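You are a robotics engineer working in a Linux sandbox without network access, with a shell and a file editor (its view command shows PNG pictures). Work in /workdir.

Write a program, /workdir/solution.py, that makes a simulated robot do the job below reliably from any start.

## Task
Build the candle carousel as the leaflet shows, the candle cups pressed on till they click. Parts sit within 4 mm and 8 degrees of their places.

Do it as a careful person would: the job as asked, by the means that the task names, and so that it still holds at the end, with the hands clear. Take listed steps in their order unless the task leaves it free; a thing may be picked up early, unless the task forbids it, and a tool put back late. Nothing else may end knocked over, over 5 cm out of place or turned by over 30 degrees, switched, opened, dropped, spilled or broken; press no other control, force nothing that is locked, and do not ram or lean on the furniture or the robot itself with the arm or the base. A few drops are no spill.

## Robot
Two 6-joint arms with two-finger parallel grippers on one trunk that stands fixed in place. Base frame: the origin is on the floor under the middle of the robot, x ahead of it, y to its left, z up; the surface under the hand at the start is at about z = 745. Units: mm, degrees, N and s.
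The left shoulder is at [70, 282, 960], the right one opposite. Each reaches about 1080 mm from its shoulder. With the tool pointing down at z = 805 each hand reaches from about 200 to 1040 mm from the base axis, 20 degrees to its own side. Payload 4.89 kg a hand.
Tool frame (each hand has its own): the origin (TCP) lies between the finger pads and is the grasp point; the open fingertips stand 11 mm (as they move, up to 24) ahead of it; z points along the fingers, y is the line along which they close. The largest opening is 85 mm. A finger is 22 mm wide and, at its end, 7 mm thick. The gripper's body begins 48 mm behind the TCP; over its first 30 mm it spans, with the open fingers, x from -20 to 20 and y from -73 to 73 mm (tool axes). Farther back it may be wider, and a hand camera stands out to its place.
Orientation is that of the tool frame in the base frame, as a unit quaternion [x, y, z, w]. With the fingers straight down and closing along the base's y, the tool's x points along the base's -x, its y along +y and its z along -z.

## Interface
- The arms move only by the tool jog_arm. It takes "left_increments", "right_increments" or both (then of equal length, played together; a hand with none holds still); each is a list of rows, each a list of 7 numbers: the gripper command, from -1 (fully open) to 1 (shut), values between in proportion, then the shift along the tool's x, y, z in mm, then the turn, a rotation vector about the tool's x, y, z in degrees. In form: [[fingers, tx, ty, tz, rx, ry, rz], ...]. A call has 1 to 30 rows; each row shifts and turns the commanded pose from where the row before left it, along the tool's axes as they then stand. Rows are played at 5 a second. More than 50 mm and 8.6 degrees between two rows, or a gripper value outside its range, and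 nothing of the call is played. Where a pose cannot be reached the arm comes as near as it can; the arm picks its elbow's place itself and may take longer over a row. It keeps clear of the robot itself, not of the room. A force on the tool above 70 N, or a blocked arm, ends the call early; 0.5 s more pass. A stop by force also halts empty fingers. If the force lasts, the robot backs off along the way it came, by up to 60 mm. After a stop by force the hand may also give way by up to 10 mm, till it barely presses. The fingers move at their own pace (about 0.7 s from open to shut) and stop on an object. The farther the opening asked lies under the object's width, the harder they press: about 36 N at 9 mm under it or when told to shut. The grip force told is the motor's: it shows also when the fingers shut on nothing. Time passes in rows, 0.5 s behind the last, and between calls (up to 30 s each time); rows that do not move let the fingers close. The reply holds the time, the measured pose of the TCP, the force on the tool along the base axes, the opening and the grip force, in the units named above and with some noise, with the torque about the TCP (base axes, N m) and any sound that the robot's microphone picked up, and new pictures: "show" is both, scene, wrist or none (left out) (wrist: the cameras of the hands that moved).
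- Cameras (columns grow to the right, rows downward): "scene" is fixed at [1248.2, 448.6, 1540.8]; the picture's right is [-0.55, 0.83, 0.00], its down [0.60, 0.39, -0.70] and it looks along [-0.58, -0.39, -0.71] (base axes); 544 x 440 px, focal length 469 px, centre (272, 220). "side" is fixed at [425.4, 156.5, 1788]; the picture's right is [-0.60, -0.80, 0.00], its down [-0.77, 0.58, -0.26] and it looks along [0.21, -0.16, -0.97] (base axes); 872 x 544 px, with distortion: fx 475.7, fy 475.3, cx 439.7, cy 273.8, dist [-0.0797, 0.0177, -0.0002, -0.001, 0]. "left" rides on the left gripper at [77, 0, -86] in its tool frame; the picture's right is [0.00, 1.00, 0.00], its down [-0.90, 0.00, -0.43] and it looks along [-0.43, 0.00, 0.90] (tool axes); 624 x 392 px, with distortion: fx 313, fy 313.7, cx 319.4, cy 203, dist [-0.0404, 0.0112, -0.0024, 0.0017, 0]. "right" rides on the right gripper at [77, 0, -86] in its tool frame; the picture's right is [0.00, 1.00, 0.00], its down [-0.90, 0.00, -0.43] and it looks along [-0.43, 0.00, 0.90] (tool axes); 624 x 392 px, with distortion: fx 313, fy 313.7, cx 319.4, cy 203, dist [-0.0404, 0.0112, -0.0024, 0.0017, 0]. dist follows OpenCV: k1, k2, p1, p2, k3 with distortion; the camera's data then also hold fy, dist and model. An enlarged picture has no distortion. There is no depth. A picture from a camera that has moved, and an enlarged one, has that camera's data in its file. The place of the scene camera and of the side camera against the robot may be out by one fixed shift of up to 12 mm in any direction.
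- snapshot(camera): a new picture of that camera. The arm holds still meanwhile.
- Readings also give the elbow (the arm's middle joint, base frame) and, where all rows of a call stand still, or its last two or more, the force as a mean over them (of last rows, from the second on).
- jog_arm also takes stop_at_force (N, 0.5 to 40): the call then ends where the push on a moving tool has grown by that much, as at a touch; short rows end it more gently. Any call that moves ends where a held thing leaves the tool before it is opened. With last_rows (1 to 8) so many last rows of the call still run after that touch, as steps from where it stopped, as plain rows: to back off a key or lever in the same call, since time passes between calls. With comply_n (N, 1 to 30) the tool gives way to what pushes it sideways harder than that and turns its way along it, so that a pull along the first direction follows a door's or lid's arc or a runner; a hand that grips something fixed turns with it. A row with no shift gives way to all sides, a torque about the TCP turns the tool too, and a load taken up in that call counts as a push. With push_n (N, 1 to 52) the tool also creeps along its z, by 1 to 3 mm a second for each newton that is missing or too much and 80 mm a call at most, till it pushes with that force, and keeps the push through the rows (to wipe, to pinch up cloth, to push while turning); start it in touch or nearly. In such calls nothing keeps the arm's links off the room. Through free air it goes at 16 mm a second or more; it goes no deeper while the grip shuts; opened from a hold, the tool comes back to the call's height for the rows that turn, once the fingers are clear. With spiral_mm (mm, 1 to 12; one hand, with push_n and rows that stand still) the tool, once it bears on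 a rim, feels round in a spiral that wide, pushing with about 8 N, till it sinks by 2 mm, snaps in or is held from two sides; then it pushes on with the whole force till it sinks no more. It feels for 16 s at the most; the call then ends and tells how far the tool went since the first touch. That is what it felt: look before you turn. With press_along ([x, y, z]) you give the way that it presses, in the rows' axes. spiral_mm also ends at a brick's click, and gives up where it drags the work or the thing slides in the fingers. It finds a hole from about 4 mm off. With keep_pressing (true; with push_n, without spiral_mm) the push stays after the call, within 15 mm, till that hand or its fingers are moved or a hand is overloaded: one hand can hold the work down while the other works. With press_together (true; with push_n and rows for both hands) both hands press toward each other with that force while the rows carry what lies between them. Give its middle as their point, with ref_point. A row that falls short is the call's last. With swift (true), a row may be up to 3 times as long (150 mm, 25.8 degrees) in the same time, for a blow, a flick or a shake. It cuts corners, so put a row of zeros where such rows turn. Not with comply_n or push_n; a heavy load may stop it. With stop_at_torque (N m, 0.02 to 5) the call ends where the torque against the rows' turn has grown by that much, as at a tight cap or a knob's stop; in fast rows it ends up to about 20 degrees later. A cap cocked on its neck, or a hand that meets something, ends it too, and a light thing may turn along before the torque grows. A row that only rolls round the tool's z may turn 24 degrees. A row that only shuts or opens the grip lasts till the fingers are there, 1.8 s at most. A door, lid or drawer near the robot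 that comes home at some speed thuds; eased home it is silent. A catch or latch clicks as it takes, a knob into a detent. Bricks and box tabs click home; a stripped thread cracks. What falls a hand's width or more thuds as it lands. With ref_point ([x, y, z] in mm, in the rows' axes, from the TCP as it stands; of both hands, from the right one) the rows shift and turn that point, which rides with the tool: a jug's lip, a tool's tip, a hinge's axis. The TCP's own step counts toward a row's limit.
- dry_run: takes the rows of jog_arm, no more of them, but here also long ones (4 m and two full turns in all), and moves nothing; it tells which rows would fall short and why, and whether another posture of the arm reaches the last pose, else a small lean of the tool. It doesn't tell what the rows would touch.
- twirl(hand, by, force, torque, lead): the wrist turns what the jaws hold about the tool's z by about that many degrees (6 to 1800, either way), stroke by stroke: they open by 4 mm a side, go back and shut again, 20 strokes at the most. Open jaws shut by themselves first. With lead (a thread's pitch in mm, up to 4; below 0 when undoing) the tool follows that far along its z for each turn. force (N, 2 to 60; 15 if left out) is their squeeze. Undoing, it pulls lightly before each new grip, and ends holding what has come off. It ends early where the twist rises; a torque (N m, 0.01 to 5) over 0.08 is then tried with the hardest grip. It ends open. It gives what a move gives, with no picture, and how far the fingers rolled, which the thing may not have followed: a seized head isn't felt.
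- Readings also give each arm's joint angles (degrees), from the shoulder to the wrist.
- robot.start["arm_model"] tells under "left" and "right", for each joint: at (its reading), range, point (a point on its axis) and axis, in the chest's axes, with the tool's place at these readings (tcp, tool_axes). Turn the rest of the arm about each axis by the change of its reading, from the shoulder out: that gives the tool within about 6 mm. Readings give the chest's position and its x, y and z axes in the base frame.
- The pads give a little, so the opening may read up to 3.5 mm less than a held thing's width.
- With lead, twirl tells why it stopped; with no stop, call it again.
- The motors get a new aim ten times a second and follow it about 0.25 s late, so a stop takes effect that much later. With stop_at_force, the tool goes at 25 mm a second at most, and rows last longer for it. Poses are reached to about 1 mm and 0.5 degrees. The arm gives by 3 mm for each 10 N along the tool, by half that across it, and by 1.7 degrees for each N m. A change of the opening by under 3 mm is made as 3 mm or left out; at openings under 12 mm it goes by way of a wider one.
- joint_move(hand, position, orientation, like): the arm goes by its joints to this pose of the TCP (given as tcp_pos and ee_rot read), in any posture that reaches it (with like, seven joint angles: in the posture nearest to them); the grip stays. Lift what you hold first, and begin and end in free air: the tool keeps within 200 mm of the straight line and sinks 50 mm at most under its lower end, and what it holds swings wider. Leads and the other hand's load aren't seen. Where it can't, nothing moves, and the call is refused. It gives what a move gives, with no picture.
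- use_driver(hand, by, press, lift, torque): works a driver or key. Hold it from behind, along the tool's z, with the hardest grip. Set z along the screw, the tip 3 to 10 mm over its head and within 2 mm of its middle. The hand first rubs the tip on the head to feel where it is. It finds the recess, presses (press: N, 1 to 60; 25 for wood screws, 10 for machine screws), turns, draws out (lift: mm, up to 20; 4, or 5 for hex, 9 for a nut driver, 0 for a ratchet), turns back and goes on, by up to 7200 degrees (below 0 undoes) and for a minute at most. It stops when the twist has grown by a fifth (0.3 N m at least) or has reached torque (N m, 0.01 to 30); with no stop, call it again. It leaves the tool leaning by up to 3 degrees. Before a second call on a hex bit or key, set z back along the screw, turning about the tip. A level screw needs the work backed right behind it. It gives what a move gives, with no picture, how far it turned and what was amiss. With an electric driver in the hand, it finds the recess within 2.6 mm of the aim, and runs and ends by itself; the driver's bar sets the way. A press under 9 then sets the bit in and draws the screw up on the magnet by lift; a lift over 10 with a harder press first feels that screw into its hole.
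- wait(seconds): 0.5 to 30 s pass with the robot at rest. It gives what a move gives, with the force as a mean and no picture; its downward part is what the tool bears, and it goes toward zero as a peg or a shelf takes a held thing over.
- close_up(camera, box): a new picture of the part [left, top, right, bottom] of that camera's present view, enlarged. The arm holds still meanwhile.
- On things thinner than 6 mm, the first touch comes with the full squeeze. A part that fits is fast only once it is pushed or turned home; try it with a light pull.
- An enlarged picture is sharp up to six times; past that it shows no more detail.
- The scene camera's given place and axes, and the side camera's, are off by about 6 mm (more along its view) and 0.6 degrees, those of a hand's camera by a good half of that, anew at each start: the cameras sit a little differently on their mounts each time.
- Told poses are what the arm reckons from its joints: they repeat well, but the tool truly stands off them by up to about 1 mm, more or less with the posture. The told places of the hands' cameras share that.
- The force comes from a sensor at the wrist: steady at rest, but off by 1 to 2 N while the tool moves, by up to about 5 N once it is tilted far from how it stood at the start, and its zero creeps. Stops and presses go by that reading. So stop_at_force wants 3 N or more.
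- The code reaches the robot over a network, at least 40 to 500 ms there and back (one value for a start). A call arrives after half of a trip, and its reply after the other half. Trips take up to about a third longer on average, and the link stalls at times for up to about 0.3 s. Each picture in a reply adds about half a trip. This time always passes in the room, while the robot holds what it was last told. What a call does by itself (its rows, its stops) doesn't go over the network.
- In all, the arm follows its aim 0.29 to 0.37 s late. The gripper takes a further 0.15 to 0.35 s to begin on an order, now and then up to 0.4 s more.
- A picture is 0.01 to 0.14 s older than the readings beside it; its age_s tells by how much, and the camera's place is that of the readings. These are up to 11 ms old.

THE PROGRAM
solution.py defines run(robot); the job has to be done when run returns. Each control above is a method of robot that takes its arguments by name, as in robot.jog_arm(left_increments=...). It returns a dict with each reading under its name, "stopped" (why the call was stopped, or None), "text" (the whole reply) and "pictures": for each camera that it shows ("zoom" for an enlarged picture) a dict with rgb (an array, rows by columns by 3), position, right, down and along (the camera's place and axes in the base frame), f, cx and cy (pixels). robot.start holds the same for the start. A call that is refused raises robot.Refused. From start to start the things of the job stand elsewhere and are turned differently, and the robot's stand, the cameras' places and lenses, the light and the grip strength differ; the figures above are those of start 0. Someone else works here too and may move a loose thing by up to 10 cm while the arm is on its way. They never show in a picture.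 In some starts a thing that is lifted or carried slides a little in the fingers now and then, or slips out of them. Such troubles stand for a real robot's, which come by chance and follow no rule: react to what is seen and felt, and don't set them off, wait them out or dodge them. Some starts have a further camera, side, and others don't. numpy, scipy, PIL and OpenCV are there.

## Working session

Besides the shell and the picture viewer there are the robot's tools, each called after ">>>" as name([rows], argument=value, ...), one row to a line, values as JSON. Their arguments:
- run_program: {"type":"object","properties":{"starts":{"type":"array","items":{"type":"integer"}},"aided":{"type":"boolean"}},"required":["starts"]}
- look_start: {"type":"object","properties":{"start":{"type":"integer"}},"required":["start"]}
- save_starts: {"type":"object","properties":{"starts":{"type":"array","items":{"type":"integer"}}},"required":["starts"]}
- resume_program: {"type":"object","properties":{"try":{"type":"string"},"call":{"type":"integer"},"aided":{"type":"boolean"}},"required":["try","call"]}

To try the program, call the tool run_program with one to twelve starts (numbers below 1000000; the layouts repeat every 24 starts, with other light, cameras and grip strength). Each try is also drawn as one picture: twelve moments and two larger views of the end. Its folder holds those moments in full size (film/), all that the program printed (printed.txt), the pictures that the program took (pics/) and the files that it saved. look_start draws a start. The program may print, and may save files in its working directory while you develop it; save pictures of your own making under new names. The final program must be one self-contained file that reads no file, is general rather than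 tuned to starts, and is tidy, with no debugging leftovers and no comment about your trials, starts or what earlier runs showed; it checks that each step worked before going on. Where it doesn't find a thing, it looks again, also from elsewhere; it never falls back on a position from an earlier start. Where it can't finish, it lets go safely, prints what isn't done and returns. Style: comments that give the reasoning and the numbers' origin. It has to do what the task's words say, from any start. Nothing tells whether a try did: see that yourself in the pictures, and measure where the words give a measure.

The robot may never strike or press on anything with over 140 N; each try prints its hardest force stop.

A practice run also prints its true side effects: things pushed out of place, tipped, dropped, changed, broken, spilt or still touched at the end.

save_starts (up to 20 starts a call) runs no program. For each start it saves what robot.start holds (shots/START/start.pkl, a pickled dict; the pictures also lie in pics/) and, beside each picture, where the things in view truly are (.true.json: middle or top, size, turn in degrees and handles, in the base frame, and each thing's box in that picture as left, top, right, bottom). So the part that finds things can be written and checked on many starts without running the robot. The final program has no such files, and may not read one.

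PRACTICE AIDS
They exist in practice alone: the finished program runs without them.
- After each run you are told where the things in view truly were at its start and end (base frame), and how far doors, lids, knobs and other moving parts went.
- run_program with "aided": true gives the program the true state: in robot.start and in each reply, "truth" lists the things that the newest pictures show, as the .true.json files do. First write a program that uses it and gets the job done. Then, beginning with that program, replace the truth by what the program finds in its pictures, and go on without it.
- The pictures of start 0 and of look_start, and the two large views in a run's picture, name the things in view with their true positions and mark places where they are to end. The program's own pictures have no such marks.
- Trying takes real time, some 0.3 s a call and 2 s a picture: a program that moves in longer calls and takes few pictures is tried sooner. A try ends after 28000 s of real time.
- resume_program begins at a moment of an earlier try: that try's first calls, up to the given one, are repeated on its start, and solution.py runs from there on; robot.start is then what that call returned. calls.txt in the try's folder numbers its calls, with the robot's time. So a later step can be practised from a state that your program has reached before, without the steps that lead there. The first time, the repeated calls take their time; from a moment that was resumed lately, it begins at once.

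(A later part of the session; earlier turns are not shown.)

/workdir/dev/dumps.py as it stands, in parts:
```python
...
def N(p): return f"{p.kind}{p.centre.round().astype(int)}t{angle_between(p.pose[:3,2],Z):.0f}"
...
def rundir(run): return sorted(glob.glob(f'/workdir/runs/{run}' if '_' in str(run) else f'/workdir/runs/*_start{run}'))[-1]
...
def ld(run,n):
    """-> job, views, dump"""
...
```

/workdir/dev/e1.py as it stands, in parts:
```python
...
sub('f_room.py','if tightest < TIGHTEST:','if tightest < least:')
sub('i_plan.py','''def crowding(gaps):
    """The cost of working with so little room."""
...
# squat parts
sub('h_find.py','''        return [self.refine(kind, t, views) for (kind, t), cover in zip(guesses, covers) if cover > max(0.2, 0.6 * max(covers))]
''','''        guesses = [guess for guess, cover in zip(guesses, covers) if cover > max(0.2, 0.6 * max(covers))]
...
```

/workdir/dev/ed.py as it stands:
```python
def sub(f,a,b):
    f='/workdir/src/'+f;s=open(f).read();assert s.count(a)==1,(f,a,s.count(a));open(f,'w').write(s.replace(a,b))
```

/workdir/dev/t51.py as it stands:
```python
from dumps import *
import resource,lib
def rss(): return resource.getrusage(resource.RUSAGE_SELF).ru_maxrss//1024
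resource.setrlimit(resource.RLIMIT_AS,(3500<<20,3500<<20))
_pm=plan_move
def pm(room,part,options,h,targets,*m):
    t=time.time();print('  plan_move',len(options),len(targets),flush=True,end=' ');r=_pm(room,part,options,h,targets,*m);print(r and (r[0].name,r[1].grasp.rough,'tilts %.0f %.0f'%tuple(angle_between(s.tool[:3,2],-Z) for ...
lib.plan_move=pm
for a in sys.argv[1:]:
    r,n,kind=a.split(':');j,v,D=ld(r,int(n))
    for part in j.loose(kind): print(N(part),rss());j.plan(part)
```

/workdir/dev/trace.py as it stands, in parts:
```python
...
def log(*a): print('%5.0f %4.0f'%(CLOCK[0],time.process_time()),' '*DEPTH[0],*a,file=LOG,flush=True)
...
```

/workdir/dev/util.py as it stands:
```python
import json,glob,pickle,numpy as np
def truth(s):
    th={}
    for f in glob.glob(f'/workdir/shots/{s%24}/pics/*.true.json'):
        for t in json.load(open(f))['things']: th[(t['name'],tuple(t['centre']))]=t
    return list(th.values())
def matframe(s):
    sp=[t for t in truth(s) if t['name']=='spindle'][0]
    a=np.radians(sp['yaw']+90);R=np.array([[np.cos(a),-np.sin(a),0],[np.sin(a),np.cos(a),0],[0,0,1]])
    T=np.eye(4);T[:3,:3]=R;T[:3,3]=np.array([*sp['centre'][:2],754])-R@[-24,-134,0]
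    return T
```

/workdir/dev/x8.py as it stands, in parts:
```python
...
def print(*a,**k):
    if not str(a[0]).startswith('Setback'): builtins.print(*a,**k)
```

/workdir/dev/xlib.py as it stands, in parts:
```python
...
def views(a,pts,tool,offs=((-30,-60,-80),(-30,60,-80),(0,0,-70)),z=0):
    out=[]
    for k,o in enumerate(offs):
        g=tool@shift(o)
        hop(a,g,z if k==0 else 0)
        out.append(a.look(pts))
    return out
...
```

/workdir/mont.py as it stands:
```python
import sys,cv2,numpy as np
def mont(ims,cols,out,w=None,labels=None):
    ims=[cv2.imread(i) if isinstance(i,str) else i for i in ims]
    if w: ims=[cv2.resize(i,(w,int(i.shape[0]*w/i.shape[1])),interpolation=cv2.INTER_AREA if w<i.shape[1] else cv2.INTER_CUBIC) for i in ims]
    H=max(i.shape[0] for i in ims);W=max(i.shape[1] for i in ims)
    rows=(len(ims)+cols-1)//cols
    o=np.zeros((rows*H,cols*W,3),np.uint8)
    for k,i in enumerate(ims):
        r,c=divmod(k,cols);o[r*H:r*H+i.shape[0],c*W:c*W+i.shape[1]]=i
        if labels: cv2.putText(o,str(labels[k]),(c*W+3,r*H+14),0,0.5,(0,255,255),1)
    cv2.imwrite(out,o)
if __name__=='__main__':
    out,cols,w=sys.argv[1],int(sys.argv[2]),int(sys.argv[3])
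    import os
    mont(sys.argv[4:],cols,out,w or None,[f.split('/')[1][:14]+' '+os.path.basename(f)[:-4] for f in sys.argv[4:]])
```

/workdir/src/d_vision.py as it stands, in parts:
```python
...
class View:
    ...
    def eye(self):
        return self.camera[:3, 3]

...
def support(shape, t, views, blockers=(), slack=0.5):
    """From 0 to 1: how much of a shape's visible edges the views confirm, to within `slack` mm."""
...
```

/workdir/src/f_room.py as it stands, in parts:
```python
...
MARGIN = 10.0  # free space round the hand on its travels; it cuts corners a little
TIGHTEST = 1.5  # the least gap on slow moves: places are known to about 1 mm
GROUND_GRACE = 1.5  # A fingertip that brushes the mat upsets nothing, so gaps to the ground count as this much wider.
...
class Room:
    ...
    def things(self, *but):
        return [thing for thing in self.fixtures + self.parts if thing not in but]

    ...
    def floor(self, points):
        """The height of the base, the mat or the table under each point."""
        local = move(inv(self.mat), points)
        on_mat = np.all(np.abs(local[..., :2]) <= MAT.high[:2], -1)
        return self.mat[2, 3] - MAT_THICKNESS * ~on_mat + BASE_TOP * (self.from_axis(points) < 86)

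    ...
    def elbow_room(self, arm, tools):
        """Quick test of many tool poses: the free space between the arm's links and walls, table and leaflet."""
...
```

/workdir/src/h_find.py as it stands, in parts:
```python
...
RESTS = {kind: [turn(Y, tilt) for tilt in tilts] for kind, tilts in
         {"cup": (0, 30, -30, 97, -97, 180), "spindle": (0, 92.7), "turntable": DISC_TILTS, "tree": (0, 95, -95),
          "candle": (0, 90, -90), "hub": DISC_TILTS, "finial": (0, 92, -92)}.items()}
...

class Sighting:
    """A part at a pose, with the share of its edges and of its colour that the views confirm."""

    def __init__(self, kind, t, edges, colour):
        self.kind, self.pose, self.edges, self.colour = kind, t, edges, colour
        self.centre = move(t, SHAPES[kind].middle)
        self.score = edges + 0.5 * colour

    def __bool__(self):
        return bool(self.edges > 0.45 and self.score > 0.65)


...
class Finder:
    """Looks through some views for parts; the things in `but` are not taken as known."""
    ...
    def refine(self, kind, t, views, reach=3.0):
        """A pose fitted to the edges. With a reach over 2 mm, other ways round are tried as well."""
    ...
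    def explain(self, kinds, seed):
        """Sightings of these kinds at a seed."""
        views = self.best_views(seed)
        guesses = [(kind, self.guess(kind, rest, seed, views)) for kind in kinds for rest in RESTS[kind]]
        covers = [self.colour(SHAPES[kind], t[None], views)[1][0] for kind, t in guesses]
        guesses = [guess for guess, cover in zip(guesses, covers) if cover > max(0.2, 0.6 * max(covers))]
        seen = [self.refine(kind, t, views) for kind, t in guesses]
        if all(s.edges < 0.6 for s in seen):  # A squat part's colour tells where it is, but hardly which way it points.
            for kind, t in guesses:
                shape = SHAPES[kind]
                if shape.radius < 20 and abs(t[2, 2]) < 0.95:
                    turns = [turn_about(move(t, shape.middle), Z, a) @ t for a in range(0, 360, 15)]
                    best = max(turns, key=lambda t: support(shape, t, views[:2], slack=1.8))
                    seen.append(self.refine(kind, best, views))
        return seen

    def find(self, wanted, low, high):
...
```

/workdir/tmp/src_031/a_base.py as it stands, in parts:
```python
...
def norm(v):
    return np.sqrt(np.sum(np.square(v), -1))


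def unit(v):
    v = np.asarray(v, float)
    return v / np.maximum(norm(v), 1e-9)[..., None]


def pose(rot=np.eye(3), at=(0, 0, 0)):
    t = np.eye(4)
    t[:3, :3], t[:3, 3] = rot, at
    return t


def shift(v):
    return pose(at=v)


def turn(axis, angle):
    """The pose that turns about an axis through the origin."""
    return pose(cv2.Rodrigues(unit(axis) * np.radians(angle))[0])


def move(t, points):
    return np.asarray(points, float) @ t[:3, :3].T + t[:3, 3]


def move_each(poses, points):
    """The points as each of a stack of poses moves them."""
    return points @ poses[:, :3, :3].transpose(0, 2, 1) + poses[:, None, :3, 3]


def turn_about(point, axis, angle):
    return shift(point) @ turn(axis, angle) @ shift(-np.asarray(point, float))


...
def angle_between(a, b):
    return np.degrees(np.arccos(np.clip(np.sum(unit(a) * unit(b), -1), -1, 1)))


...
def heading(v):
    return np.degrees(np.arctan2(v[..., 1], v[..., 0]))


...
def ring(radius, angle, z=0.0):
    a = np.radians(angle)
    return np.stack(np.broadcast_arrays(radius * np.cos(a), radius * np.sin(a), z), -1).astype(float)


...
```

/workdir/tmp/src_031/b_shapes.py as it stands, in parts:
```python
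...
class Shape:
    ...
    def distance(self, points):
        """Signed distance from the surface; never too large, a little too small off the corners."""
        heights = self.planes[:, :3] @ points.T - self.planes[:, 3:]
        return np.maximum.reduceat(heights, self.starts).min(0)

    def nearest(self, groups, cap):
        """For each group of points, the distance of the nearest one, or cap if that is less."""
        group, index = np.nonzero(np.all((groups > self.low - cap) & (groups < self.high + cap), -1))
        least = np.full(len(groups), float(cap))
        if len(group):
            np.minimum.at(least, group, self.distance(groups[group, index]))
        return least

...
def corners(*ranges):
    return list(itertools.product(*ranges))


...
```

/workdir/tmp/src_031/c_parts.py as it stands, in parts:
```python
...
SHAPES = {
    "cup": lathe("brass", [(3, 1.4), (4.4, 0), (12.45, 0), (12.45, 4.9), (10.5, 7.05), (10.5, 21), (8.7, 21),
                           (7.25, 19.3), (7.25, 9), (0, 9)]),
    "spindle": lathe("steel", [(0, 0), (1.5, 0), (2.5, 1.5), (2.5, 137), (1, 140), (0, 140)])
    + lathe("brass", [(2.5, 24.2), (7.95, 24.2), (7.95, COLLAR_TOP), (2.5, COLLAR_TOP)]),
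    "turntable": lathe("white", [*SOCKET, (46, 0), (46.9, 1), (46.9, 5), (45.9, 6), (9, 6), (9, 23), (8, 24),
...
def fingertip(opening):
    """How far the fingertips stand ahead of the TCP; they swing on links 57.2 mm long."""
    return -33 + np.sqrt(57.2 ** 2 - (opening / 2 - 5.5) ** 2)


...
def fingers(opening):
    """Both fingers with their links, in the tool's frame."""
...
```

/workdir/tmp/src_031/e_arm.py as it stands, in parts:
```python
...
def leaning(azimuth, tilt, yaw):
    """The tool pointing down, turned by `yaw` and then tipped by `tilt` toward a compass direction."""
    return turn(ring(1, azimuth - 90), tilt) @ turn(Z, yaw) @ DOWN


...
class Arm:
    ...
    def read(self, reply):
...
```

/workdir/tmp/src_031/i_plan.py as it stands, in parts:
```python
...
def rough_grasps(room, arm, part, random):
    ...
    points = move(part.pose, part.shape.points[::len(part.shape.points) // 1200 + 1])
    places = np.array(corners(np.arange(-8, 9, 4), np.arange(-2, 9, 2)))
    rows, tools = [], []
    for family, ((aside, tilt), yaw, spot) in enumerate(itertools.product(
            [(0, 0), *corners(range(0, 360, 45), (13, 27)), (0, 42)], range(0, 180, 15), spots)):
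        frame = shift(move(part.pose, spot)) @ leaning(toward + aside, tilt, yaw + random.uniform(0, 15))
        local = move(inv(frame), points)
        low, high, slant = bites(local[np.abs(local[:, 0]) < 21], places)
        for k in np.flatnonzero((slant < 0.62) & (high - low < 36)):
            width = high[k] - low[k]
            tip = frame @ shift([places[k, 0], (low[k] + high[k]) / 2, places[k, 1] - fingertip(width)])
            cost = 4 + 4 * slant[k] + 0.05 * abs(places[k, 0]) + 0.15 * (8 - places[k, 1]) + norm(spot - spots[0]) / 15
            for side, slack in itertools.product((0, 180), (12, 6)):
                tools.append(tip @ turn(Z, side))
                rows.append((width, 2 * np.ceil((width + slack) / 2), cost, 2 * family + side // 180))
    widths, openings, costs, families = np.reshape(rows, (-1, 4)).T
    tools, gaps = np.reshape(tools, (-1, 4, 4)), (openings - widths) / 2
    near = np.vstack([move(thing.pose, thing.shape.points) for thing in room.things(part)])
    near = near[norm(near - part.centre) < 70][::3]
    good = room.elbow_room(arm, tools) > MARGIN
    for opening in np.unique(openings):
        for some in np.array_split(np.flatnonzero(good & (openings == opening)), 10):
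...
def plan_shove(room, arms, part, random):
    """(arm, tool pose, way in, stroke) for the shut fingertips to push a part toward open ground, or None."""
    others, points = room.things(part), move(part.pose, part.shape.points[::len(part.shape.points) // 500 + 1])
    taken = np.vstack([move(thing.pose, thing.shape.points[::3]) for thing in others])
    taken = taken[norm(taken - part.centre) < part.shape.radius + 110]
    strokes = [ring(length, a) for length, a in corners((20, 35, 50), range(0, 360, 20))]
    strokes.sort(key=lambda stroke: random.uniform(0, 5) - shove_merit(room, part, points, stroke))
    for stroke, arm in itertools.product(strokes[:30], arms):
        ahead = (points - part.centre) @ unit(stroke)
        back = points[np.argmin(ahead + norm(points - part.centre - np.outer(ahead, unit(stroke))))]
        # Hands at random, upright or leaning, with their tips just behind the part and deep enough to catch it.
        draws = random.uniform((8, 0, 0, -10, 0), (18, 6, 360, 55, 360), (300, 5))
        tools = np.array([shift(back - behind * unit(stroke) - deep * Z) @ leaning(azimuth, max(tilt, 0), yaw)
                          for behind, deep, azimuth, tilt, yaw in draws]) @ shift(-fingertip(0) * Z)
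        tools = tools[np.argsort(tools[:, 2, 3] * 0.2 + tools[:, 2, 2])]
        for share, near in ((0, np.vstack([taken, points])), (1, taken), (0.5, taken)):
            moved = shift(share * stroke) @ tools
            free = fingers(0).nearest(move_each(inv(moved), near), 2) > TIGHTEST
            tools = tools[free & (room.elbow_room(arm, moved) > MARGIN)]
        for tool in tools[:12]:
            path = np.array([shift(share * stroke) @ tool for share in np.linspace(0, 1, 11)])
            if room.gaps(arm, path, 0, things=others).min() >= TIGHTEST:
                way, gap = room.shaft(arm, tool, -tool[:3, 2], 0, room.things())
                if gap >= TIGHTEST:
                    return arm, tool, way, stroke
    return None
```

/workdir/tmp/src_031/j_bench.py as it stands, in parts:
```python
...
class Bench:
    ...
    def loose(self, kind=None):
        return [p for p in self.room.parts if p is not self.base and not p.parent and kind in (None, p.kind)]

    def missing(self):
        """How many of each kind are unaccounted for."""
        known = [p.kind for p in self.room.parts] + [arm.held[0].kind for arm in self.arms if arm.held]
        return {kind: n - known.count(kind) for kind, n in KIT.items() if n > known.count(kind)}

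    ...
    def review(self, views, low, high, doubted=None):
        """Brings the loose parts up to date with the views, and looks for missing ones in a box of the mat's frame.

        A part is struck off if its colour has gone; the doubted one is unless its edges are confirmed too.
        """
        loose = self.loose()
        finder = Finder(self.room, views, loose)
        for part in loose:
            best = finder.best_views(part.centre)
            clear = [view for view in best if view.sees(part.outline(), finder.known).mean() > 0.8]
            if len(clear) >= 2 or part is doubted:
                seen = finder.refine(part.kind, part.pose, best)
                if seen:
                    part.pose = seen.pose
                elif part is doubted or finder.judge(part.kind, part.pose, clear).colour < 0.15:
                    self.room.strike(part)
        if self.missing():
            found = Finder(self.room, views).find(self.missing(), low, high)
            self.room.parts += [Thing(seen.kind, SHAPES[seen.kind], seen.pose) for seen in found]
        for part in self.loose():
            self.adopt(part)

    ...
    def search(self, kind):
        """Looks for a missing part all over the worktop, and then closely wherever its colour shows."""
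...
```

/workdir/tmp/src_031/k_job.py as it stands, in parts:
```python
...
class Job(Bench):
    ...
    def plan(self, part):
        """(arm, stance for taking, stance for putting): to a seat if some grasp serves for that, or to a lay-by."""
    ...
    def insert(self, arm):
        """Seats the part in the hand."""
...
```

```bash
cd /workdir/dev && export OMP_NUM_THREADS=1 OPENBLAS_NUM_THREADS=1 && cat > t61.py <<'E'
# parts at rest in tight places: is there a plan, or do shoves lead to one?
from dumps import *
import re,lib
RUNS=['031_start1364','031_start1353','030_start318','031_start1361']
LY={'cup':[turn(Y,97),np.eye(4)],'tree':[turn(Y,95)],'candle':[turn(Y,90)],'finial':[turn(Y,92)],'vane':RESTS['vane'][:3],'spindle':[turn(Y,92.7)]}
def free(room,part,t):
    pts=move(t,part.shape.points[::3]);pts=pts[move(inv(t),pts)[:,2]<(56 if part.kind=='candle' else 999)]
    return min(room.ground.distance(pts+.3*Z).min(),room.leaflet.distance(pts).min(),*[th.shape.distance(move(inv(th.pose),pts)).min() for th in room.things(part) if norm(th.centre-pts[0])<250])
def rest(room,part,t):
    pts=move(t,part.shape.points);return shift(-(pts[:,2]-room.floor(pts)).min()*Z)@t
def slide(room,part,t,v):
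    for _ in range(int(norm(v))):
        u=shift(unit(v))@t
        if free(room,part,u)<-.3: break
        t=u
    return rest(room,part,t)
def case(seed):
    rng=np.random.default_rng(seed);kind=['candle','tree','finial','cup','vane','candle'][seed%6];zone=['step','leaf','strip','rim'][seed//6%4]
    run=RUNS[seed//24%4];n=int(re.findall(r'fetch %s d(\d+)'%kind,open(rundir(run)+'/log.txt').read())[-1]);j,_,_=ld(run,n);room=j.room
    part=(j.loose(kind) or [None])[0]
    if not part: return None
    for _ in range(500):
        r=LY[kind][rng.integers(len(LY[kind]))];yaw=rng.uniform(0,360) if zone in('strip','rim') else rng.choice([-90,90])+rng.normal()*3
        a=rng.uniform(0,360)
        xy=[rng.uniform(160,200),rng.uniform(-160,160),0] if zone!='rim' else ring(135,a)+[20,0,0]
        t=rest(room,part,room.mat@shift(xy)@turn(Z,yaw)@r@shift(-part.shape.middle))
        if free(room,part,t)<-.2 or (zone!='rim' and t[2,3]>room.mat[2,3]+8): continue
        if zone!='rim' and move(inv(room.mat)@t,part.shape.points)[:,0].min()<150: continue
        if zone in('step','leaf'): t=slide(room,part,t,room.mat[:3,0]*(60 if zone=='leaf' else -60))
        if zone=='rim': t=slide(room,part,t,-room.mat[:3,:3]@ring(60,a))
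        part.pose=t;return j,part,zone
if __name__=='__main__':
  for seed in eval(sys.argv[1]):
    c=case(seed)
    if not c: continue
    j,part,zone=c;room=j.room;t0=time.time();s=f'{seed} {zone} {part.kind} {move(inv(room.mat),part.centre).round()}'
    for k in range(5):
        p=j.plan(part)
        if p: s+=' OK'+(' rough w%.0f'%p[1].grasp.width)*p[1].grasp.rough;break
        sh=plan_shove(room,j.ready,part,j.random)
        if not sh:
            s+=' noshove'
            if s.count('noshove')>1: s+=' FAIL';break
            continue
        part.pose=slide(room,part,part.pose,sh[3]);s+=f' ->{move(inv(room.mat),part.centre)[:2].round()}'
    else: s+=' FAIL'
    print(s,'%.0fs'%(time.time()-t0),flush=True)
E
(timeout 570 python3 t61.py "range(0,96,2)" > /tmp/r0 2>&1 & timeout 570 python3 t61.py "range(1,96,2)" > /tmp/r1 2>&1; wait); sort -n /tmp/r0 /tmp/r1
```

```text
                               ~~~~~~~~~~~~~~~~~~~~~~~~~~~~~~~~~~~~~~~~~~~~~~~~~~~~~~~~~~~~~~~~~~~~~~~^^^^
    c=case(seed)
    run=RUNS[seed//24%4];n=int(re.findall(r'fetch %s d(\d+)'%kind,open(rundir(run)+'/log.txt').read())[-1]);j,_,_=ld(run,n);room=j.room
  File "/workdir/dev/t61.py", line 19, in case
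  File "/workdir/dev/t61.py", line 34, in <module>
0 step candle [157. 100.   2.] OK rough w14 3s
IndexError: list index out of range
Traceback (most recent call last):
1 step tree [159.  16.   4.] OK rough w25 5s
3 step cup [160.  76.   5.] OK rough w23 3s
5 step candle [ 159. -143.   -2.] noshove noshove FAIL 22s
7 leaf tree [184. -64.   2.] OK rough w31 7s
9 leaf cup [197.  69.   3.] OK rough w22 4s
11 leaf candle [ 180. -113.   -2.] OK rough w12 4s
13 strip tree [161.  32.   2.] OK rough w31 5s
15 strip cup [174. -14.   2.] OK 1s
17 strip candle [177.  36.  -2.] OK rough w14 2s
19 rim tree [125. -53.  11.] OK 1s
21 rim cup [-52. -77.  10.] OK 1s
23 rim candle [-58. -95.   7.] OK 1s
25 step tree [ 160. -159.    4.] OK rough w23 7s
27 step cup [162. 138.   3.] OK rough w28 3s
29 step candle [ 157. -119.    2.] OK rough w13 3s
31 leaf tree [211.  57.   2.] OK rough w22 4s
33 leaf cup [206.  28.   2.] OK 7s
35 leaf candle [ 212. -129.   -2.] ->[ 212. -129.] ->[ 212. -129.] ->[ 212. -129.] ->[ 212. -129.] ->[ 212. -129.] FAIL 40s
37 strip tree [163.  65.   1.] OK rough w28 5s
39 strip cup [172.  25.   2.] OK 10s
41 strip candle [180.  33.  -2.] OK rough w14 3s
43 rim tree [146.  36.  10.] OK 1s
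45 rim cup [-69. -60.  12.] OK rough w29 13s
47 rim candle [  23. -125.    7.] OK 7s
49 step tree [160.  70.   3.] OK rough w22 8s
51 step cup [162.  92.   3.] OK rough w24 4s
53 step candle [ 157. -153.    2.] OK rough w15 2s
55 leaf tree [176.  -2.   1.] noshove ->[177.   8.] noshove FAIL 45s
57 leaf cup [175. -34.   3.] OK rough w22 7s
59 leaf candle [ 175. -100.   -2.] noshove noshove FAIL 26s
61 strip tree [164. 100.   1.] OK rough w28 7s
63 strip cup [167. -40.   3.] OK rough w25 3s
65 strip candle [168. 126.  -2.] OK rough w11 2s
67 rim tree [92. 74. 10.] OK rough w28 10s
69 rim cup [ 91. -81.  12.] OK rough w31 7s
71 rim candle [-79. -17.   7.] OK rough w17 4s
73 step tree [159. -90.   4.] OK rough w23 5s
75 step cup [ 162. -156.    3.] OK rough w25 3s
77 step candle [157. -58.  -2.] ->[157. -57.] OK rough w14 11s
79 leaf tree [ 220. -132.    2.] OK 4s
81 leaf cup [228. -18.   3.] ->[232. -37.] ->[229. -19.] ->[232. -38.] ->[215.  -8.] OK rough w31 27s
83 leaf candle [231. -50.  -2.] OK rough w13 2s
85 strip tree [179.  -7.   2.] OK rough w23 6s
87 strip cup [179. -23.   2.] OK 1s
89 strip candle [ 189. -154.   -2.] OK 1s
91 rim tree [111. -58.  11.] OK rough w23 11s
93 rim cup [-82.  27.  10.] OK 1s
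95 rim candle [112. -56.   7.] OK rough w14 4s
```

```bash
cd /workdir/dev && export OMP_NUM_THREADS=1 OPENBLAS_NUM_THREADS=1 && diff -r ../tmp/src_031 ../src | grep -c '^[<>]'; sed -i "s/RUNS=\['031_start1364'/RUNS=['026_start308'/" t61.py; (timeout 570 python3 t61.py "range(0,96,4)" > /tmp/r0 2>&1 & timeout 570 python3 t61.py "range(2,96,4)" > /tmp/r2 2>&1; wait); sort -n /tmp/r0 /tmp/r2
```

```text
25
0 step candle [157. 100.   2.] OK rough w14 3s
2 step finial [159.  32.   3.] ->[158.  35.] OK rough w33 13s
4 step vane [158.  34.  12.] OK rough w31 7s
6 leaf candle [207. 156.  -2.] OK rough w12 4s
8 leaf finial [205. 118.  -0.] OK rough w33 3s
10 leaf vane [189.   4.   3.] ->[164. -38.] ->[159.  -8.] ->[153.  27.] ->[150.  45.] OK 31s
12 strip candle [ 168. -103.   -2.] OK rough w16 3s
14 strip finial [188. 115.  -0.] OK rough w19 3s
16 strip vane [172.  20.   3.] ->[166.  54.] ->[163.  49.] OK rough w11 12s
18 rim candle [112.  53.   7.] OK rough w11 4s
20 rim finial [-85.  26.   9.] OK rough w33 21s
22 rim vane [127.  67.  12.] OK rough w33 5s
24 step candle [157.  21.   2.] OK rough w13 2s
26 step finial [161. 100.   3.] OK rough w33 4s
28 step vane [ 154. -144.    7.] OK 3s
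30 leaf candle [214.  90.  -2.] noshove noshove FAIL 17s
32 leaf finial [212.  60.  -0.] noshove noshove FAIL 21s
34 leaf vane [203.  -5.  -2.] noshove noshove FAIL 23s
36 strip candle [196. -31.  -2.] OK rough w14 2s
38 strip finial [189.  43.  -0.] OK rough w33 6s
40 strip vane [ 185. -146.    3.] OK rough w21 2s
42 rim candle [-75.  39.   7.] OK rough w14 10s
44 rim finial [ 14. 109.   9.] OK rough w33 16s
46 rim vane [133. -50.  12.] ->[171. -17.] ->[168. -22.] ->[167. -23.] ->[165. -36.] ->[141. -79.] FAIL 39s
48 step candle [ 158. -141.   -2.] ->[ 157. -143.] OK rough w13 10s
50 step finial [ 159. -120.    3.] OK rough w33 7s
52 step vane [159.  16.   3.] ->[159.  15.] ->[158.  20.] OK rough w22 27s
54 leaf candle [177. 136.  -2.] noshove noshove FAIL 24s
56 leaf finial [175.  28.  -0.] noshove noshove FAIL 38s
58 leaf vane [179. 111.   6.] OK 1s
60 strip candle [168.  55.  -2.] OK rough w19 4s
62 strip finial [165. -19.  -0.] OK rough w21 6s
64 strip vane [ 171. -120.    6.] noshove OK rough w22 16s
66 rim candle [-63. -82.   7.] OK rough w14 3s
68 rim finial [ 80. -84.   9.] OK rough w25 10s
70 rim vane [143.   2.  11.] OK rough w15 5s
72 step candle [157.  69.   2.] OK rough w15 2s
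74 step finial [159.  21.   2.] ->[158.  16.] ->[157.  15.] ->[155.  11.] ->[153.  -0.] ->[147. -35.] FAIL 40s
76 step vane [ 152. -135.    7.] OK 0s
78 leaf candle [236. -41.  -2.] OK rough w13 2s
80 leaf finial [221.  27.  -0.] noshove noshove FAIL 18s
82 leaf vane [240. -29.   4.] ->[239. -22.] ->[239. -22.] ->[239. -22.] ->[239. -22.] ->[239. -22.] FAIL 45s
84 strip candle [186. -69.  -2.] OK rough w14 3s
86 strip finial [185. -41.  -0.] OK rough w18 8s
88 strip vane [188.  52.   6.] OK 5s
90 rim candle [-87.  60.   7.] OK 1s
92 rim finial [119.  51.   9.] OK rough w18 20s
94 rim vane [  -2. -122.    7.] OK rough w20 8s
```

```bash
cd /workdir/dev && export OMP_NUM_THREADS=1 OPENBLAS_NUM_THREADS=1 && cat > /tmp/e.py <<'E'
from ed import sub
sub('i_plan.py','''        for k in np.flatnonzero((slant < 0.62) & (high - low < 36)):
            width = high[k] - low[k]
''','''        for k in np.flatnonzero((slant < 0.62) & (high - low < 64)):  # A candle may be taken by its two ends.
            width = high[k] - low[k]
''')
sub('i_plan.py','''+ norm(spot - spots[0]) / 15
''','''+ norm(spot - spots[0]) / 15
            cost += max(width - 36, 0) / 5
''')
sub('i_plan.py','''        draws = random.uniform((8, 0, 0, -10, 0), (18, 6, 360, 55, 360), (300, 5))
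        tools = np.array([shift(back - behind * unit(stroke) - deep * Z) @ leaning(azimuth, max(tilt, 0), yaw)
                          for behind, deep, azimuth, tilt, yaw in draws]) @ shift(-fingertip(0) * Z)
        tools = tools[np.argsort(tools[:, 2, 3] * 0.2 + tools[:, 2, 2])]
''','''        draws = random.uniform((-18, -7, -6, 0, -10, 0), (-8, 7, 1, 360, 60, 360), (600, 6))
        frame = shift(back) @ turn(Z, heading(stroke))
        tools = np.array([frame @ shift(tip) @ leaning(azimuth, max(tilt, 0), yaw)
                          for *tip, azimuth, tilt, yaw in draws]) @ shift(-fingertip(0) * Z)
        tools = tools[np.argsort(tools[:, 2, 3] * 0.2 + tools[:, 2, 2] + np.abs(draws[:, 1]) / 10)]
''')
sub('i_plan.py','''            tools = tools[free & (room.elbow_room(arm, moved) > MARGIN)]
''','''            tips = move_each(moved, fingers(0).corners)
            free &= np.minimum(room.ground.nearest(tips, 2) + GROUND_GRACE, room.leaflet.nearest(tips, 2)) > TIGHTEST
            tools = tools[free & (room.elbow_room(arm, moved) > MARGIN)]
''')
E
PYTHONPATH=. python3 /tmp/e.py; (timeout 560 python3 t61.py "[5,35,55,59,77,81,30,54,2,10,16,48]" > /tmp/r0 2>&1 & timeout 560 python3 t61.py "[32,34,46,52,56,64,74,80,82]" > /tmp/r2 2>&1; wait); sort -n /tmp/r0 /tmp/r2; python3 t51.py 031_start1364:86:candle
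```

```text
2 step finial [159.  32.   3.] ->[162.  12.] ->[159.  -6.] ->[158.  -3.] ->[157.   3.] ->[156.   9.] FAIL 32s
5 step candle [ 159. -143.   -2.] OK rough w62 5s
10 leaf vane [189.   4.   3.] ->[164. -38.] ->[159.  -8.] ->[149. -25.] OK 26s
16 strip vane [172.  20.   3.] ->[166.  54.] ->[163.  71.] OK 15s
30 leaf candle [214.  90.  -2.] ->[189.  48.] OK rough w14 9s
32 leaf finial [212.  60.  -0.] ->[206.  25.] ->[197. -24.] ->[187. -41.] OK rough w18 33s
34 leaf vane [203.  -5.  -2.] ->[179. -48.] ->[169. -65.] ->[168. -66.] ->[165. -84.] OK rough w20 39s
35 leaf candle [ 212. -129.   -2.] ->[206. -95.] OK rough w14 14s
46 rim vane [133. -50.  12.] ->[171. -17.] ->[168. -33.] OK rough w33 28s
48 step candle [ 158. -141.   -2.] OK rough w62 4s
52 step vane [159.  16.   3.] ->[159.  17.] OK rough w16 11s
54 leaf candle [177. 136.  -2.] ->[173.  87.] ->[168. 106.] OK rough w62 25s
55 leaf tree [176.  -2.   1.] ->[177.   8.] ->[177.   8.] ->[177.   8.] ->[177.   8.] ->[177.   8.] FAIL 73s
56 leaf finial [175.  28.  -0.] ->[171. -21.] ->[167. -71.] ->[158. -40.] OK rough w27 46s
59 leaf candle [ 175. -100.   -2.] ->[ 172. -135.] ->[ 168. -185.] OK rough w19 25s
64 strip vane [ 171. -120.    6.] ->[158. -72.] OK rough w22 11s
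74 step finial [159.  21.   2.] ->[158.  16.] ->[157.  12.] ->[155.  -1.] ->[153. -12.] ->[147. -46.] FAIL 38s
77 step candle [157. -58.  -2.] ->[157. -58.] OK rough w62 16s
80 leaf finial [221.  27.  -0.] noshove noshove FAIL 21s
81 leaf cup [228. -18.   3.] ->[232. -37.] ->[207.   6.] OK rough w31 23s
82 leaf vane [240. -29.   4.] ->[215.  14.] ->[191. -28.] OK rough w21 17s
candle[948   3 752]t90 91
  plan_move 250 1 None 0.1s 96 MB
  plan_move 258 8 None 0.1s 140 MB
  plan_move 258 96 None 0.4s 140 MB
```

```bash
cd /workdir/dev && export OMP_NUM_THREADS=1 OPENBLAS_NUM_THREADS=1 && cat > /tmp/a.py <<'E'
import sys; sys.path.insert(0,'/workdir/dev')
from t61 import *
for seed in range(3):
    j,v,D=ld('031_start1364',86);room=j.room;part=j.loose('candle')[0];j.random=np.random.default_rng(seed);s=''
    for k in range(6):
        p=j.plan(part)
        if p: s+=' OK w%.0f'%p[1].grasp.width;break
        t=time.time();sh=plan_shove(room,j.ready,part,j.random)
        if not sh: s+=' noshove';continue
        part.pose=slide(room,part,shift(.5*room.mat[:3,0])@part.pose,sh[3]);s+=f' {sh[3].round()} {time.time()-t:.0f}s ->{move(inv(room.mat),part.centre)[:2].round()}'
    print(s)
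E
python3 /tmp/a.py; sed -n '/^def shove_merit/,$p' ../src/i_plan.py; awk 'length > 120' ../src/*.py
```

```text
 [-3. 20.  0.] 1s ->[158.  19.] OK w13
 [-3. 20.  0.] 3s ->[158.  19.] OK w62
 [-10.  17.   0.] 4s ->[158.  14.] OK w62
def shove_merit(room, part, points, stroke):
    """The room that a part gains by a stroke, less what stands in its way. 2 mm up, it is clear of what bears it."""
    slid = points + 2 * Z + np.linspace(0, 1, 9)[:, None, None] * stroke
    gaps = [thing.shape.nearest(move(inv(thing.pose), slid), 20) for thing in room.things(part)]
    gaps = np.min([*gaps, room.leaflet.nearest(slid, 20), room.ground.nearest(slid, 20) + 18], 0)
    end = part.centre + stroke
    freedom = np.minimum([room.from_axis(end), room.from_edge(end), *room.leaflet.distance(end[None])], [130, 120, 80])
    return gaps[-1] + 4 * min(gaps.min() - min(gaps[0], 0), 0) + freedom.sum() / 3


def plan_shove(room, arms, part, random):
    """(arm, tool pose, way in, stroke) for the shut fingertips to push a part toward open ground, or None."""
    others, points = room.things(part), move(part.pose, part.shape.points[::len(part.shape.points) // 500 + 1])
    taken = np.vstack([move(thing.pose, thing.shape.points[::3]) for thing in others])
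    taken = taken[norm(taken - part.centre) < part.shape.radius + 110]
    strokes = [ring(length, a) for length, a in corners((20, 35, 50), range(0, 360, 20))]
    strokes.sort(key=lambda stroke: random.uniform(0, 5) - shove_merit(room, part, points, stroke))
    for stroke, arm in itertools.product(strokes[:30], arms):
        ahead = (points - part.centre) @ unit(stroke)
        back = points[np.argmin(ahead + norm(points - part.centre - np.outer(ahead, unit(stroke))))]
        # Hands at random, upright or leaning, with their tips just behind the part and deep enough to catch it.
        draws = random.uniform((-18, -7, -6, 0, -10, 0), (-8, 7, 1, 360, 60, 360), (600, 6))
        frame = shift(back) @ turn(Z, heading(stroke))
        tools = np.array([frame @ shift(tip) @ leaning(azimuth, max(tilt, 0), yaw)
                          for *tip, azimuth, tilt, yaw in draws]) @ shift(-fingertip(0) * Z)
        tools = tools[np.argsort(tools[:, 2, 3] * 0.2 + tools[:, 2, 2] + np.abs(draws[:, 1]) / 10)]
        for share, near in ((0, np.vstack([taken, points])), (1, taken), (0.5, taken)):
            moved = shift(share * stroke) @ tools
            free = fingers(0).nearest(move_each(inv(moved), near), 2) > TIGHTEST
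            tips = move_each(moved, fingers(0).corners)
            free &= np.minimum(room.ground.nearest(tips, 2) + GROUND_GRACE, room.leaflet.nearest(tips, 2)) > TIGHTEST
            tools = tools[free & (room.elbow_room(arm, moved) > MARGIN)]
        for tool in tools[:12]:
            path = np.array([shift(share * stroke) @ tool for share in np.linspace(0, 1, 11)])
            if room.gaps(arm, path, 0, things=others).min() >= TIGHTEST:
                way, gap = room.shaft(arm, tool, -tool[:3, 2], 0, room.things())
                if gap >= TIGHTEST:
                    return arm, tool, way, stroke
    return None
```

```bash
cd /workdir/dev && export OMP_NUM_THREADS=1 OPENBLAS_NUM_THREADS=1 && cat > t62.py <<'E'
from dumps import *
for run,ns in (('031_start1364',(1,66,77,79)),('026_start308',(1,)),('023_start260',(1,))):
  for n in ns:
    try: j,views,D=ld(run,n)
    except Exception as e: print(run,n,e);continue
    out=[]
    for sd in range(4):
        f=Finder(j.room,views,j.loose('candle'));f.random=np.random.default_rng(sd);t0=time.time()
        seeds=[s for s in itertools.islice(f.seeds('red',(140,-90),(230,20)),3)]
        seen=[s for seed in seeds[:2] for s in f.explain(['candle'],seed)]
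        b=max(seen,key=lambda s:s.score);out.append('%.2f t%.0f %+d (%.1fs)'%(b.edges,angle_between(b.pose[:3,2],Z),np.sign(b.pose[0,2]),time.time()-t0))
    print(run,n,out)
E
python3 t62.py; cat > /tmp/e.py <<'E'
from ed import sub
sub('h_find.py','''        if all(s.edges < 0.6 for s in seen):  # A squat part's colour tells where it is, but hardly which way it points.
            for kind, t in guesses:
                shape = SHAPES[kind]
                if shape.radius < 20 and abs(t[2, 2]) < 0.95:
                    turns = [turn_about(move(t, shape.middle), Z, a) @ t for a in range(0, 360, 15)]
                    best = max(turns, key=lambda t: support(shape, t, views[:2], slack=1.8))
                    seen.append(self.refine(kind, best, views))
        return seen
''','''        if all(s.edges < 0.6 for s in seen):  # Colour tells where a part lies, but hardly which way it points.
            for kind, t in guesses:
                shape = SHAPES[kind]
                if shape.radius < 35 and kind != "vane" and abs(t[2, 2]) < 0.95:
                    best = max(look_alikes(shape, t), key=lambda t: support(shape, t, views[:2], slack=1.8))
                    seen.append(self.refine(kind, best, views))
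        return seen
''')
sub('h_find.py','''class Sighting:''','''def look_alikes(shape, t):
    """Poses in which a lying round part covers much the same place: a squat one turned, a long one propped up."""
    middle = move(t, shape.middle)
    if shape.radius < 20:
        return [turn_about(middle, Z, yaw) @ t for yaw in range(0, 360, 15)]
    return [turn_about(middle, np.cross(Z, t[:3, 2]), pitch + way) @ shift([0, 0, rise]) @ t @ shift(slide * Z)
            for way, pitch, slide, rise in corners((0, 180), (-16, -8, 0, 8, 16), (-6, 0, 6), (-3, 3))]


class Sighting:''')
E
PYTHONPATH=. python3 /tmp/e.py; python3 t62.py;  python3 -c "
from lib import *
print({k:round(s.radius,1) for k,s in SHAPES.items()})"
```

```text
031_start1364 1 ['0.35 t96 -1 (1.8s)', '0.36 t95 -1 (1.6s)', '0.38 t99 -1 (1.6s)', '0.35 t85 -1 (1.4s)']
031_start1364 66 ['0.39 t90 -1 (1.9s)', '0.39 t89 -1 (1.9s)', '0.39 t90 -1 (1.9s)', '0.39 t90 -1 (1.7s)']
031_start1364 77 ['0.39 t86 -1 (0.9s)', '0.39 t86 -1 (0.7s)', '0.39 t87 -1 (0.7s)', '0.38 t87 -1 (0.7s)']
031_start1364 79 ['0.40 t87 -1 (0.8s)', '0.40 t87 -1 (0.8s)', '0.39 t87 -1 (0.7s)', '0.39 t87 -1 (0.8s)']
026_start308 1 ['0.34 t85 -1 (1.4s)', '0.34 t85 -1 (1.4s)', '0.33 t84 -1 (1.6s)', '0.34 t98 -1 (1.6s)']
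023_start260 1 ['0.35 t97 -1 (1.5s)', '0.36 t97 -1 (1.4s)', '0.38 t99 -1 (1.6s)', '0.35 t95 -1 (1.6s)']
031_start1364 1 ['0.49 t103 -1 (3.0s)', '0.49 t103 -1 (2.4s)', '0.63 t76 +1 (2.5s)', '0.49 t103 -1 (2.5s)']
031_start1364 66 ['0.64 t76 +1 (3.4s)', '0.62 t76 +1 (3.5s)', '0.64 t76 +1 (3.1s)', '0.39 t90 -1 (3.0s)']
031_start1364 77 ['0.39 t86 -1 (1.8s)', '0.39 t86 -1 (2.1s)', '0.39 t87 -1 (1.6s)', '0.38 t87 -1 (1.7s)']
031_start1364 79 ['0.40 t87 -1 (2.0s)', '0.40 t87 -1 (1.6s)', '0.39 t87 -1 (1.6s)', '0.39 t87 -1 (1.6s)']
026_start308 1 ['0.46 t101 -1 (2.4s)', '0.46 t98 -1 (2.6s)', '0.48 t102 -1 (2.6s)', '0.62 t76 +1 (2.7s)']
023_start260 1 ['0.59 t76 +1 (2.9s)', '0.59 t76 +1 (2.6s)', '0.38 t99 -1 (2.7s)', '0.59 t76 +1 (2.5s)']
{'cup': np.float64(16.3), 'spindle': np.float64(70.0), 'turntable': np.float64(48.2), 'tree': np.float64(25.9), 'candle': np.float64(31.5), 'hub': np.float64(48.3), 'vane': np.float64(37.6), 'finial': np.float64(18.0)}
```

```bash
cd /workdir/dev && export OMP_NUM_THREADS=1 OPENBLAS_NUM_THREADS=1 && cat > /tmp/e.py <<'E'
from ed import sub
sub('h_find.py','''    """Poses in which a lying round part covers much the same place: a squat one turned, a long one propped up."""
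    middle = move(t, shape.middle)
    if shape.radius < 20:
        return [turn_about(middle, Z, yaw) @ t for yaw in range(0, 360, 15)]
    return [turn_about(middle, np.cross(Z, t[:3, 2]), pitch + way) @ shift([0, 0, rise]) @ t @ shift(slide * Z)
            for way, pitch, slide, rise in corners((0, 180), (-16, -8, 0, 8, 16), (-6, 0, 6), (-3, 3))]
''','''    """Sets of poses in which a lying round part covers much the same place.

    A squat one may point any way. A long one may lie end for end, and with either end propped up.
    """
    middle = move(t, shape.middle)
    if shape.radius < 20:
        return [[turn_about(middle, Z, yaw) @ t for yaw in range(0, 360, 15)]]
    return [[turn_about(middle, np.cross(Z, t[:3, 2]), way + pitch) @ shift(rise * Z) @ t @ shift(slide * Z)
             for slide, rise in corners(range(-8, 9, 4), (-3, 0, 3))] for way, pitch in corners((0, 180), (-15, 0, 15))]
''')
sub('h_find.py','''        guesses = [guess for guess, cover in zip(guesses, covers) if cover > max(0.2, 0.6 * max(covers))]
        seen = [self.refine(kind, t, views) for kind, t in guesses]
        if all(s.edges < 0.6 for s in seen):  # Colour tells where a part lies, but hardly which way it points.
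            for kind, t in guesses:
                shape = SHAPES[kind]
                if shape.radius < 35 and kind != "vane" and abs(t[2, 2]) < 0.95:
                    best = max(look_alikes(shape, t), key=lambda t: support(shape, t, views[:2], slack=1.8))
                    seen.append(self.refine(kind, best, views))
        return seen
''','''        return self.sightings([g for g, cover in zip(guesses, covers) if cover > max(0.2, 0.6 * max(covers))], views)

    def sightings(self, guesses, views):
        """What comes of some guesses (kind, pose). Colour tells where a part lies, but hardly which way it points."""
        seen = [self.refine(kind, t, views) for kind, t in guesses]
        if all(s.edges < 0.6 for s in seen):
            for kind, t in guesses:
                if kind in ("cup", "tree", "candle", "finial") and abs(t[2, 2]) < 0.95:
                    for poses in look_alikes(SHAPES[kind], t):
                        best = max(poses, key=lambda t: support(SHAPES[kind], t, views[:2], slack=1.8))
                        seen.append(self.refine(kind, best, views))
        return seen
''')
sub('j_bench.py','''                seen = finder.refine(part.kind, part.pose, best)
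''','''                seen = max(finder.sightings([(part.kind, part.pose)], best), key=lambda s: s.score)
''')
E
PYTHONPATH=. python3 /tmp/e.py; python3 t62.py; awk 'length > 120' ../src/*.py
```

```text
031_start1364 1 ['0.64 t76 +1 (4.9s)', '0.63 t76 +1 (4.2s)', '0.64 t76 +1 (4.4s)', '0.64 t76 +1 (4.1s)']
031_start1364 66 ['0.63 t76 +1 (5.3s)', '0.62 t76 +1 (5.6s)', '0.63 t76 +1 (5.5s)', '0.64 t76 +1 (5.0s)']
031_start1364 77 ['0.66 t76 +1 (3.0s)', '0.37 t87 +1 (3.1s)', '0.39 t88 +1 (2.6s)', '0.65 t76 +1 (3.1s)']
031_start1364 79 ['0.47 t82 +1 (3.0s)', '0.55 t75 +1 (3.3s)', '0.59 t76 +1 (3.3s)', '0.58 t75 +1 (3.4s)']
026_start308 1 ['0.62 t76 +1 (4.5s)', '0.62 t76 +1 (4.3s)', '0.62 t76 +1 (4.1s)', '0.62 t76 +1 (4.3s)']
023_start260 1 ['0.59 t76 +1 (4.7s)', '0.59 t76 +1 (4.1s)', '0.60 t76 +1 (4.7s)', '0.59 t76 +1 (4.4s)']
```

```bash
cd /workdir/dev && export OMP_NUM_THREADS=1 OPENBLAS_NUM_THREADS=1 && cat > t63.py <<'E'
# replay first sweeps; compare with what the run had then
from dumps import *
import re
for rd in sorted(sum((glob.glob(f'/workdir/runs/{r}_*') for r in sys.argv[2:]),[]))[int(sys.argv[1])::2]:
    run=os.path.basename(rd);n=int(re.search(r'review d(\d+)',open(rd+'/log.txt').read()).group(1))
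    j,views,D=ld(run,n);k,_,_=ld(run,n+1);t0=time.time()
    j.review(views,D['low'],D['high'],j.loose('spindle')[0]);out=[]
    for p in j.loose():
        q=min(k.loose(p.kind),key=lambda q:norm(q.centre-p.centre),default=None)
        if q is None or norm(q.centre-p.centre)>2 or angle_between(q.pose[:3,2],p.pose[:3,2])>8: out.append((N(p),q and N(q)))
    print(run,'missing',j.missing(),'was',k.missing(),out,'%.0fs'%(time.time()-t0),flush=True)
E
(python3 t63.py 0 029 030 031 > /tmp/r0 2>&1 & python3 t63.py 1 029 030 031 > /tmp/r1 2>&1; wait); sort /tmp/r0 /tmp/r1
```

```text
Still running in the background as job /tmp/bash_jobs.1000/556fcf7fb72c (pid 23855).
```

```bash
cut -c1-330 /tmp/bash_jobs.1000/556fcf7fb72c/stdout
```

```text
029_start312 missing {} was {} [] 50s
029_start316 missing {} was {} [] 47s
029_start320 missing {} was {} [] 45s
029_start323 missing {} was {} [('cup[726 240 767]t6', 'cup[727 239 764]t1')] 50s
029_start325 missing {'vane': 1} was {'vane': 1} [] 48s
029_start328 missing {} was {} [] 48s
029_start330 missing {} was {} [] 64s
029_start331 missing {} was {} [('vane[948 205 754]t123', 'vane[948 205 754]t57')] 48s
029_start334 missing {} was {} [] 56s
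029_start335 missing {} was {} [] 52s
030_start313 missing {} was {} [] 46s
030_start314 missing {} was {} [] 51s
030_start315 missing {} was {} [] 68s
030_start317 missing {} was {} [] 47s
030_start318 missing {} was {} [] 44s
030_start319 missing {} was {} [] 48s
030_start321 missing {} was {} [] 53s
030_start322 missing {} was {} [('candle[604 323 753]t91', 'candle[611 323 754]t98')] 49s
030_start324 missing {} was {} [] 58s
030_start326 missing {} was {} [] 42s
031_start1344 missing {} was {} [('turntable[714 367 764]t1', 'turntable[713 367 766]t1')] 49s
031_start1351 missing {} was {} [] 52s
031_start1353 missing {} was {} [] 52s
031_start1355 missing {} was {'candle': 1} [('spindle[ 763 -145  825]t1', 'spindle[ 763 -145  822]t3'), ('candle[954 232 775]t1', 'candle[811 196 784]t1')] 45s
031_start1357 missing {} was {} [] 46s
031_start1359 missing {} was {} [] 47s
031_start1360 missing {} was {} [] 49s
031_start1361 missing {} was {} [] 54s
031_start1364 missing {} was {'candle': 1} [('candle[971 -44 758]t76', 'candle[837 178 785]t0')] 45s
031_start1365 missing {} was {} [] 50s
```

```bash
cd /workdir/dev && export OMP_NUM_THREADS=1 OPENBLAS_NUM_THREADS=1 && grep -E "candle\[6|search|> scan" ../runs/030_start322/log.txt | cut -c1-200 | tail -8; grep -E "search|> scan|new \['vane|!!" ../runs/029_start325/log.txt | cut -c1-200; python3 -c "
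from lib import *
print([(o['name'],o['centre'],o['tilt']) for o in truth(10) if 'candle' in o['name']])
print([(o['name'],o['centre'],o['tilt']) for o in truth(13) if 'vane' in o['name']])"; grep "review d001" ../runs/029_start325/log.txt | grep -o "vane[^']*'" | tr '\n' ' '
```

```text
  190   58   review d001 24 gone [] new ['vane[ 864 -161  771]t2', 'vane[ 915 -361  760]t27', 'vane[887 215 760]t27', 'vane[805 193 761]t30', 'vane[625 161 752]t26', 'vane[ 934 -274  760]t2', 'cup[660
  781  109   plan candle[631 256 775]t0 left  close [-0.  1. -0.] dir [-0.  0. -1.] cost 1.1 tip [-0.  0. 22.] w 13.8 27 tilts 0 0 target 0 of 2 1.7s
  838  114   review d053 3 gone ['candle[611 323 754]t98'] new [] moved [] missing {'candle': 1}
  838  114   > scan [610.7 323.2 754.4] 130
  847  115   > search candle
  917  120    review d056 24 gone [] new ['candle[610 323 750]t90'] moved [] missing {}
  934  123   review d057 3 gone ['candle[610 323 750]t90'] new ['candle[612 323 751]t90'] moved [] missing {}
  934  123   plan candle[612 323 751]t90 left  close [-0.  1. -0.] dir [ 0.5  0.  -0.9] cost 3.6 tip [-3.9  0.  21.8] w 13.8 27 tilts 60 30 target 0 of 1 0.4s
  197   55   review d001 24 gone [] new ['vane[880 323 760]t27', 'cup[795 310 764]t1', 'vane[886 122 760]t28', 'vane[ 895 -438  760]t28', 'vane[ 850 -247  760]t28', 'cup[ 666 -169  765]t1', 'candle[65
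  987  123   > search vane
 1063  130    review d064 24 gone [] new ['vane[ 941 -282  759]t94'] moved [] missing {}
[('chime candle', [701.0, 241.0, 782.0], 0), ('chime candle', [631.0, 256.0, 773.0], 0), ('chime candle', [607.0, 323.0, 752.0], 90)]
[('fan vane', [851.0, 211.0, 760.0], 27), ('fan vane', [886.0, 122.0, 760.0], 27), ('fan vane', [880.0, 323.0, 760.0], 27), ('fan vane', [849.0, -246.0, 760.0], 27), ('fan vane', [895.0, -437.0, 760.0], 27), ('fan vane', [941.0, -282.0, 760.0], 90)]
vane[880 323 760]t27' vane[886 122 760]t28' vane[ 895 -438  760]t28' vane[ 850 -247  760]t28' vane[851 211 760]t28' vane' 
```

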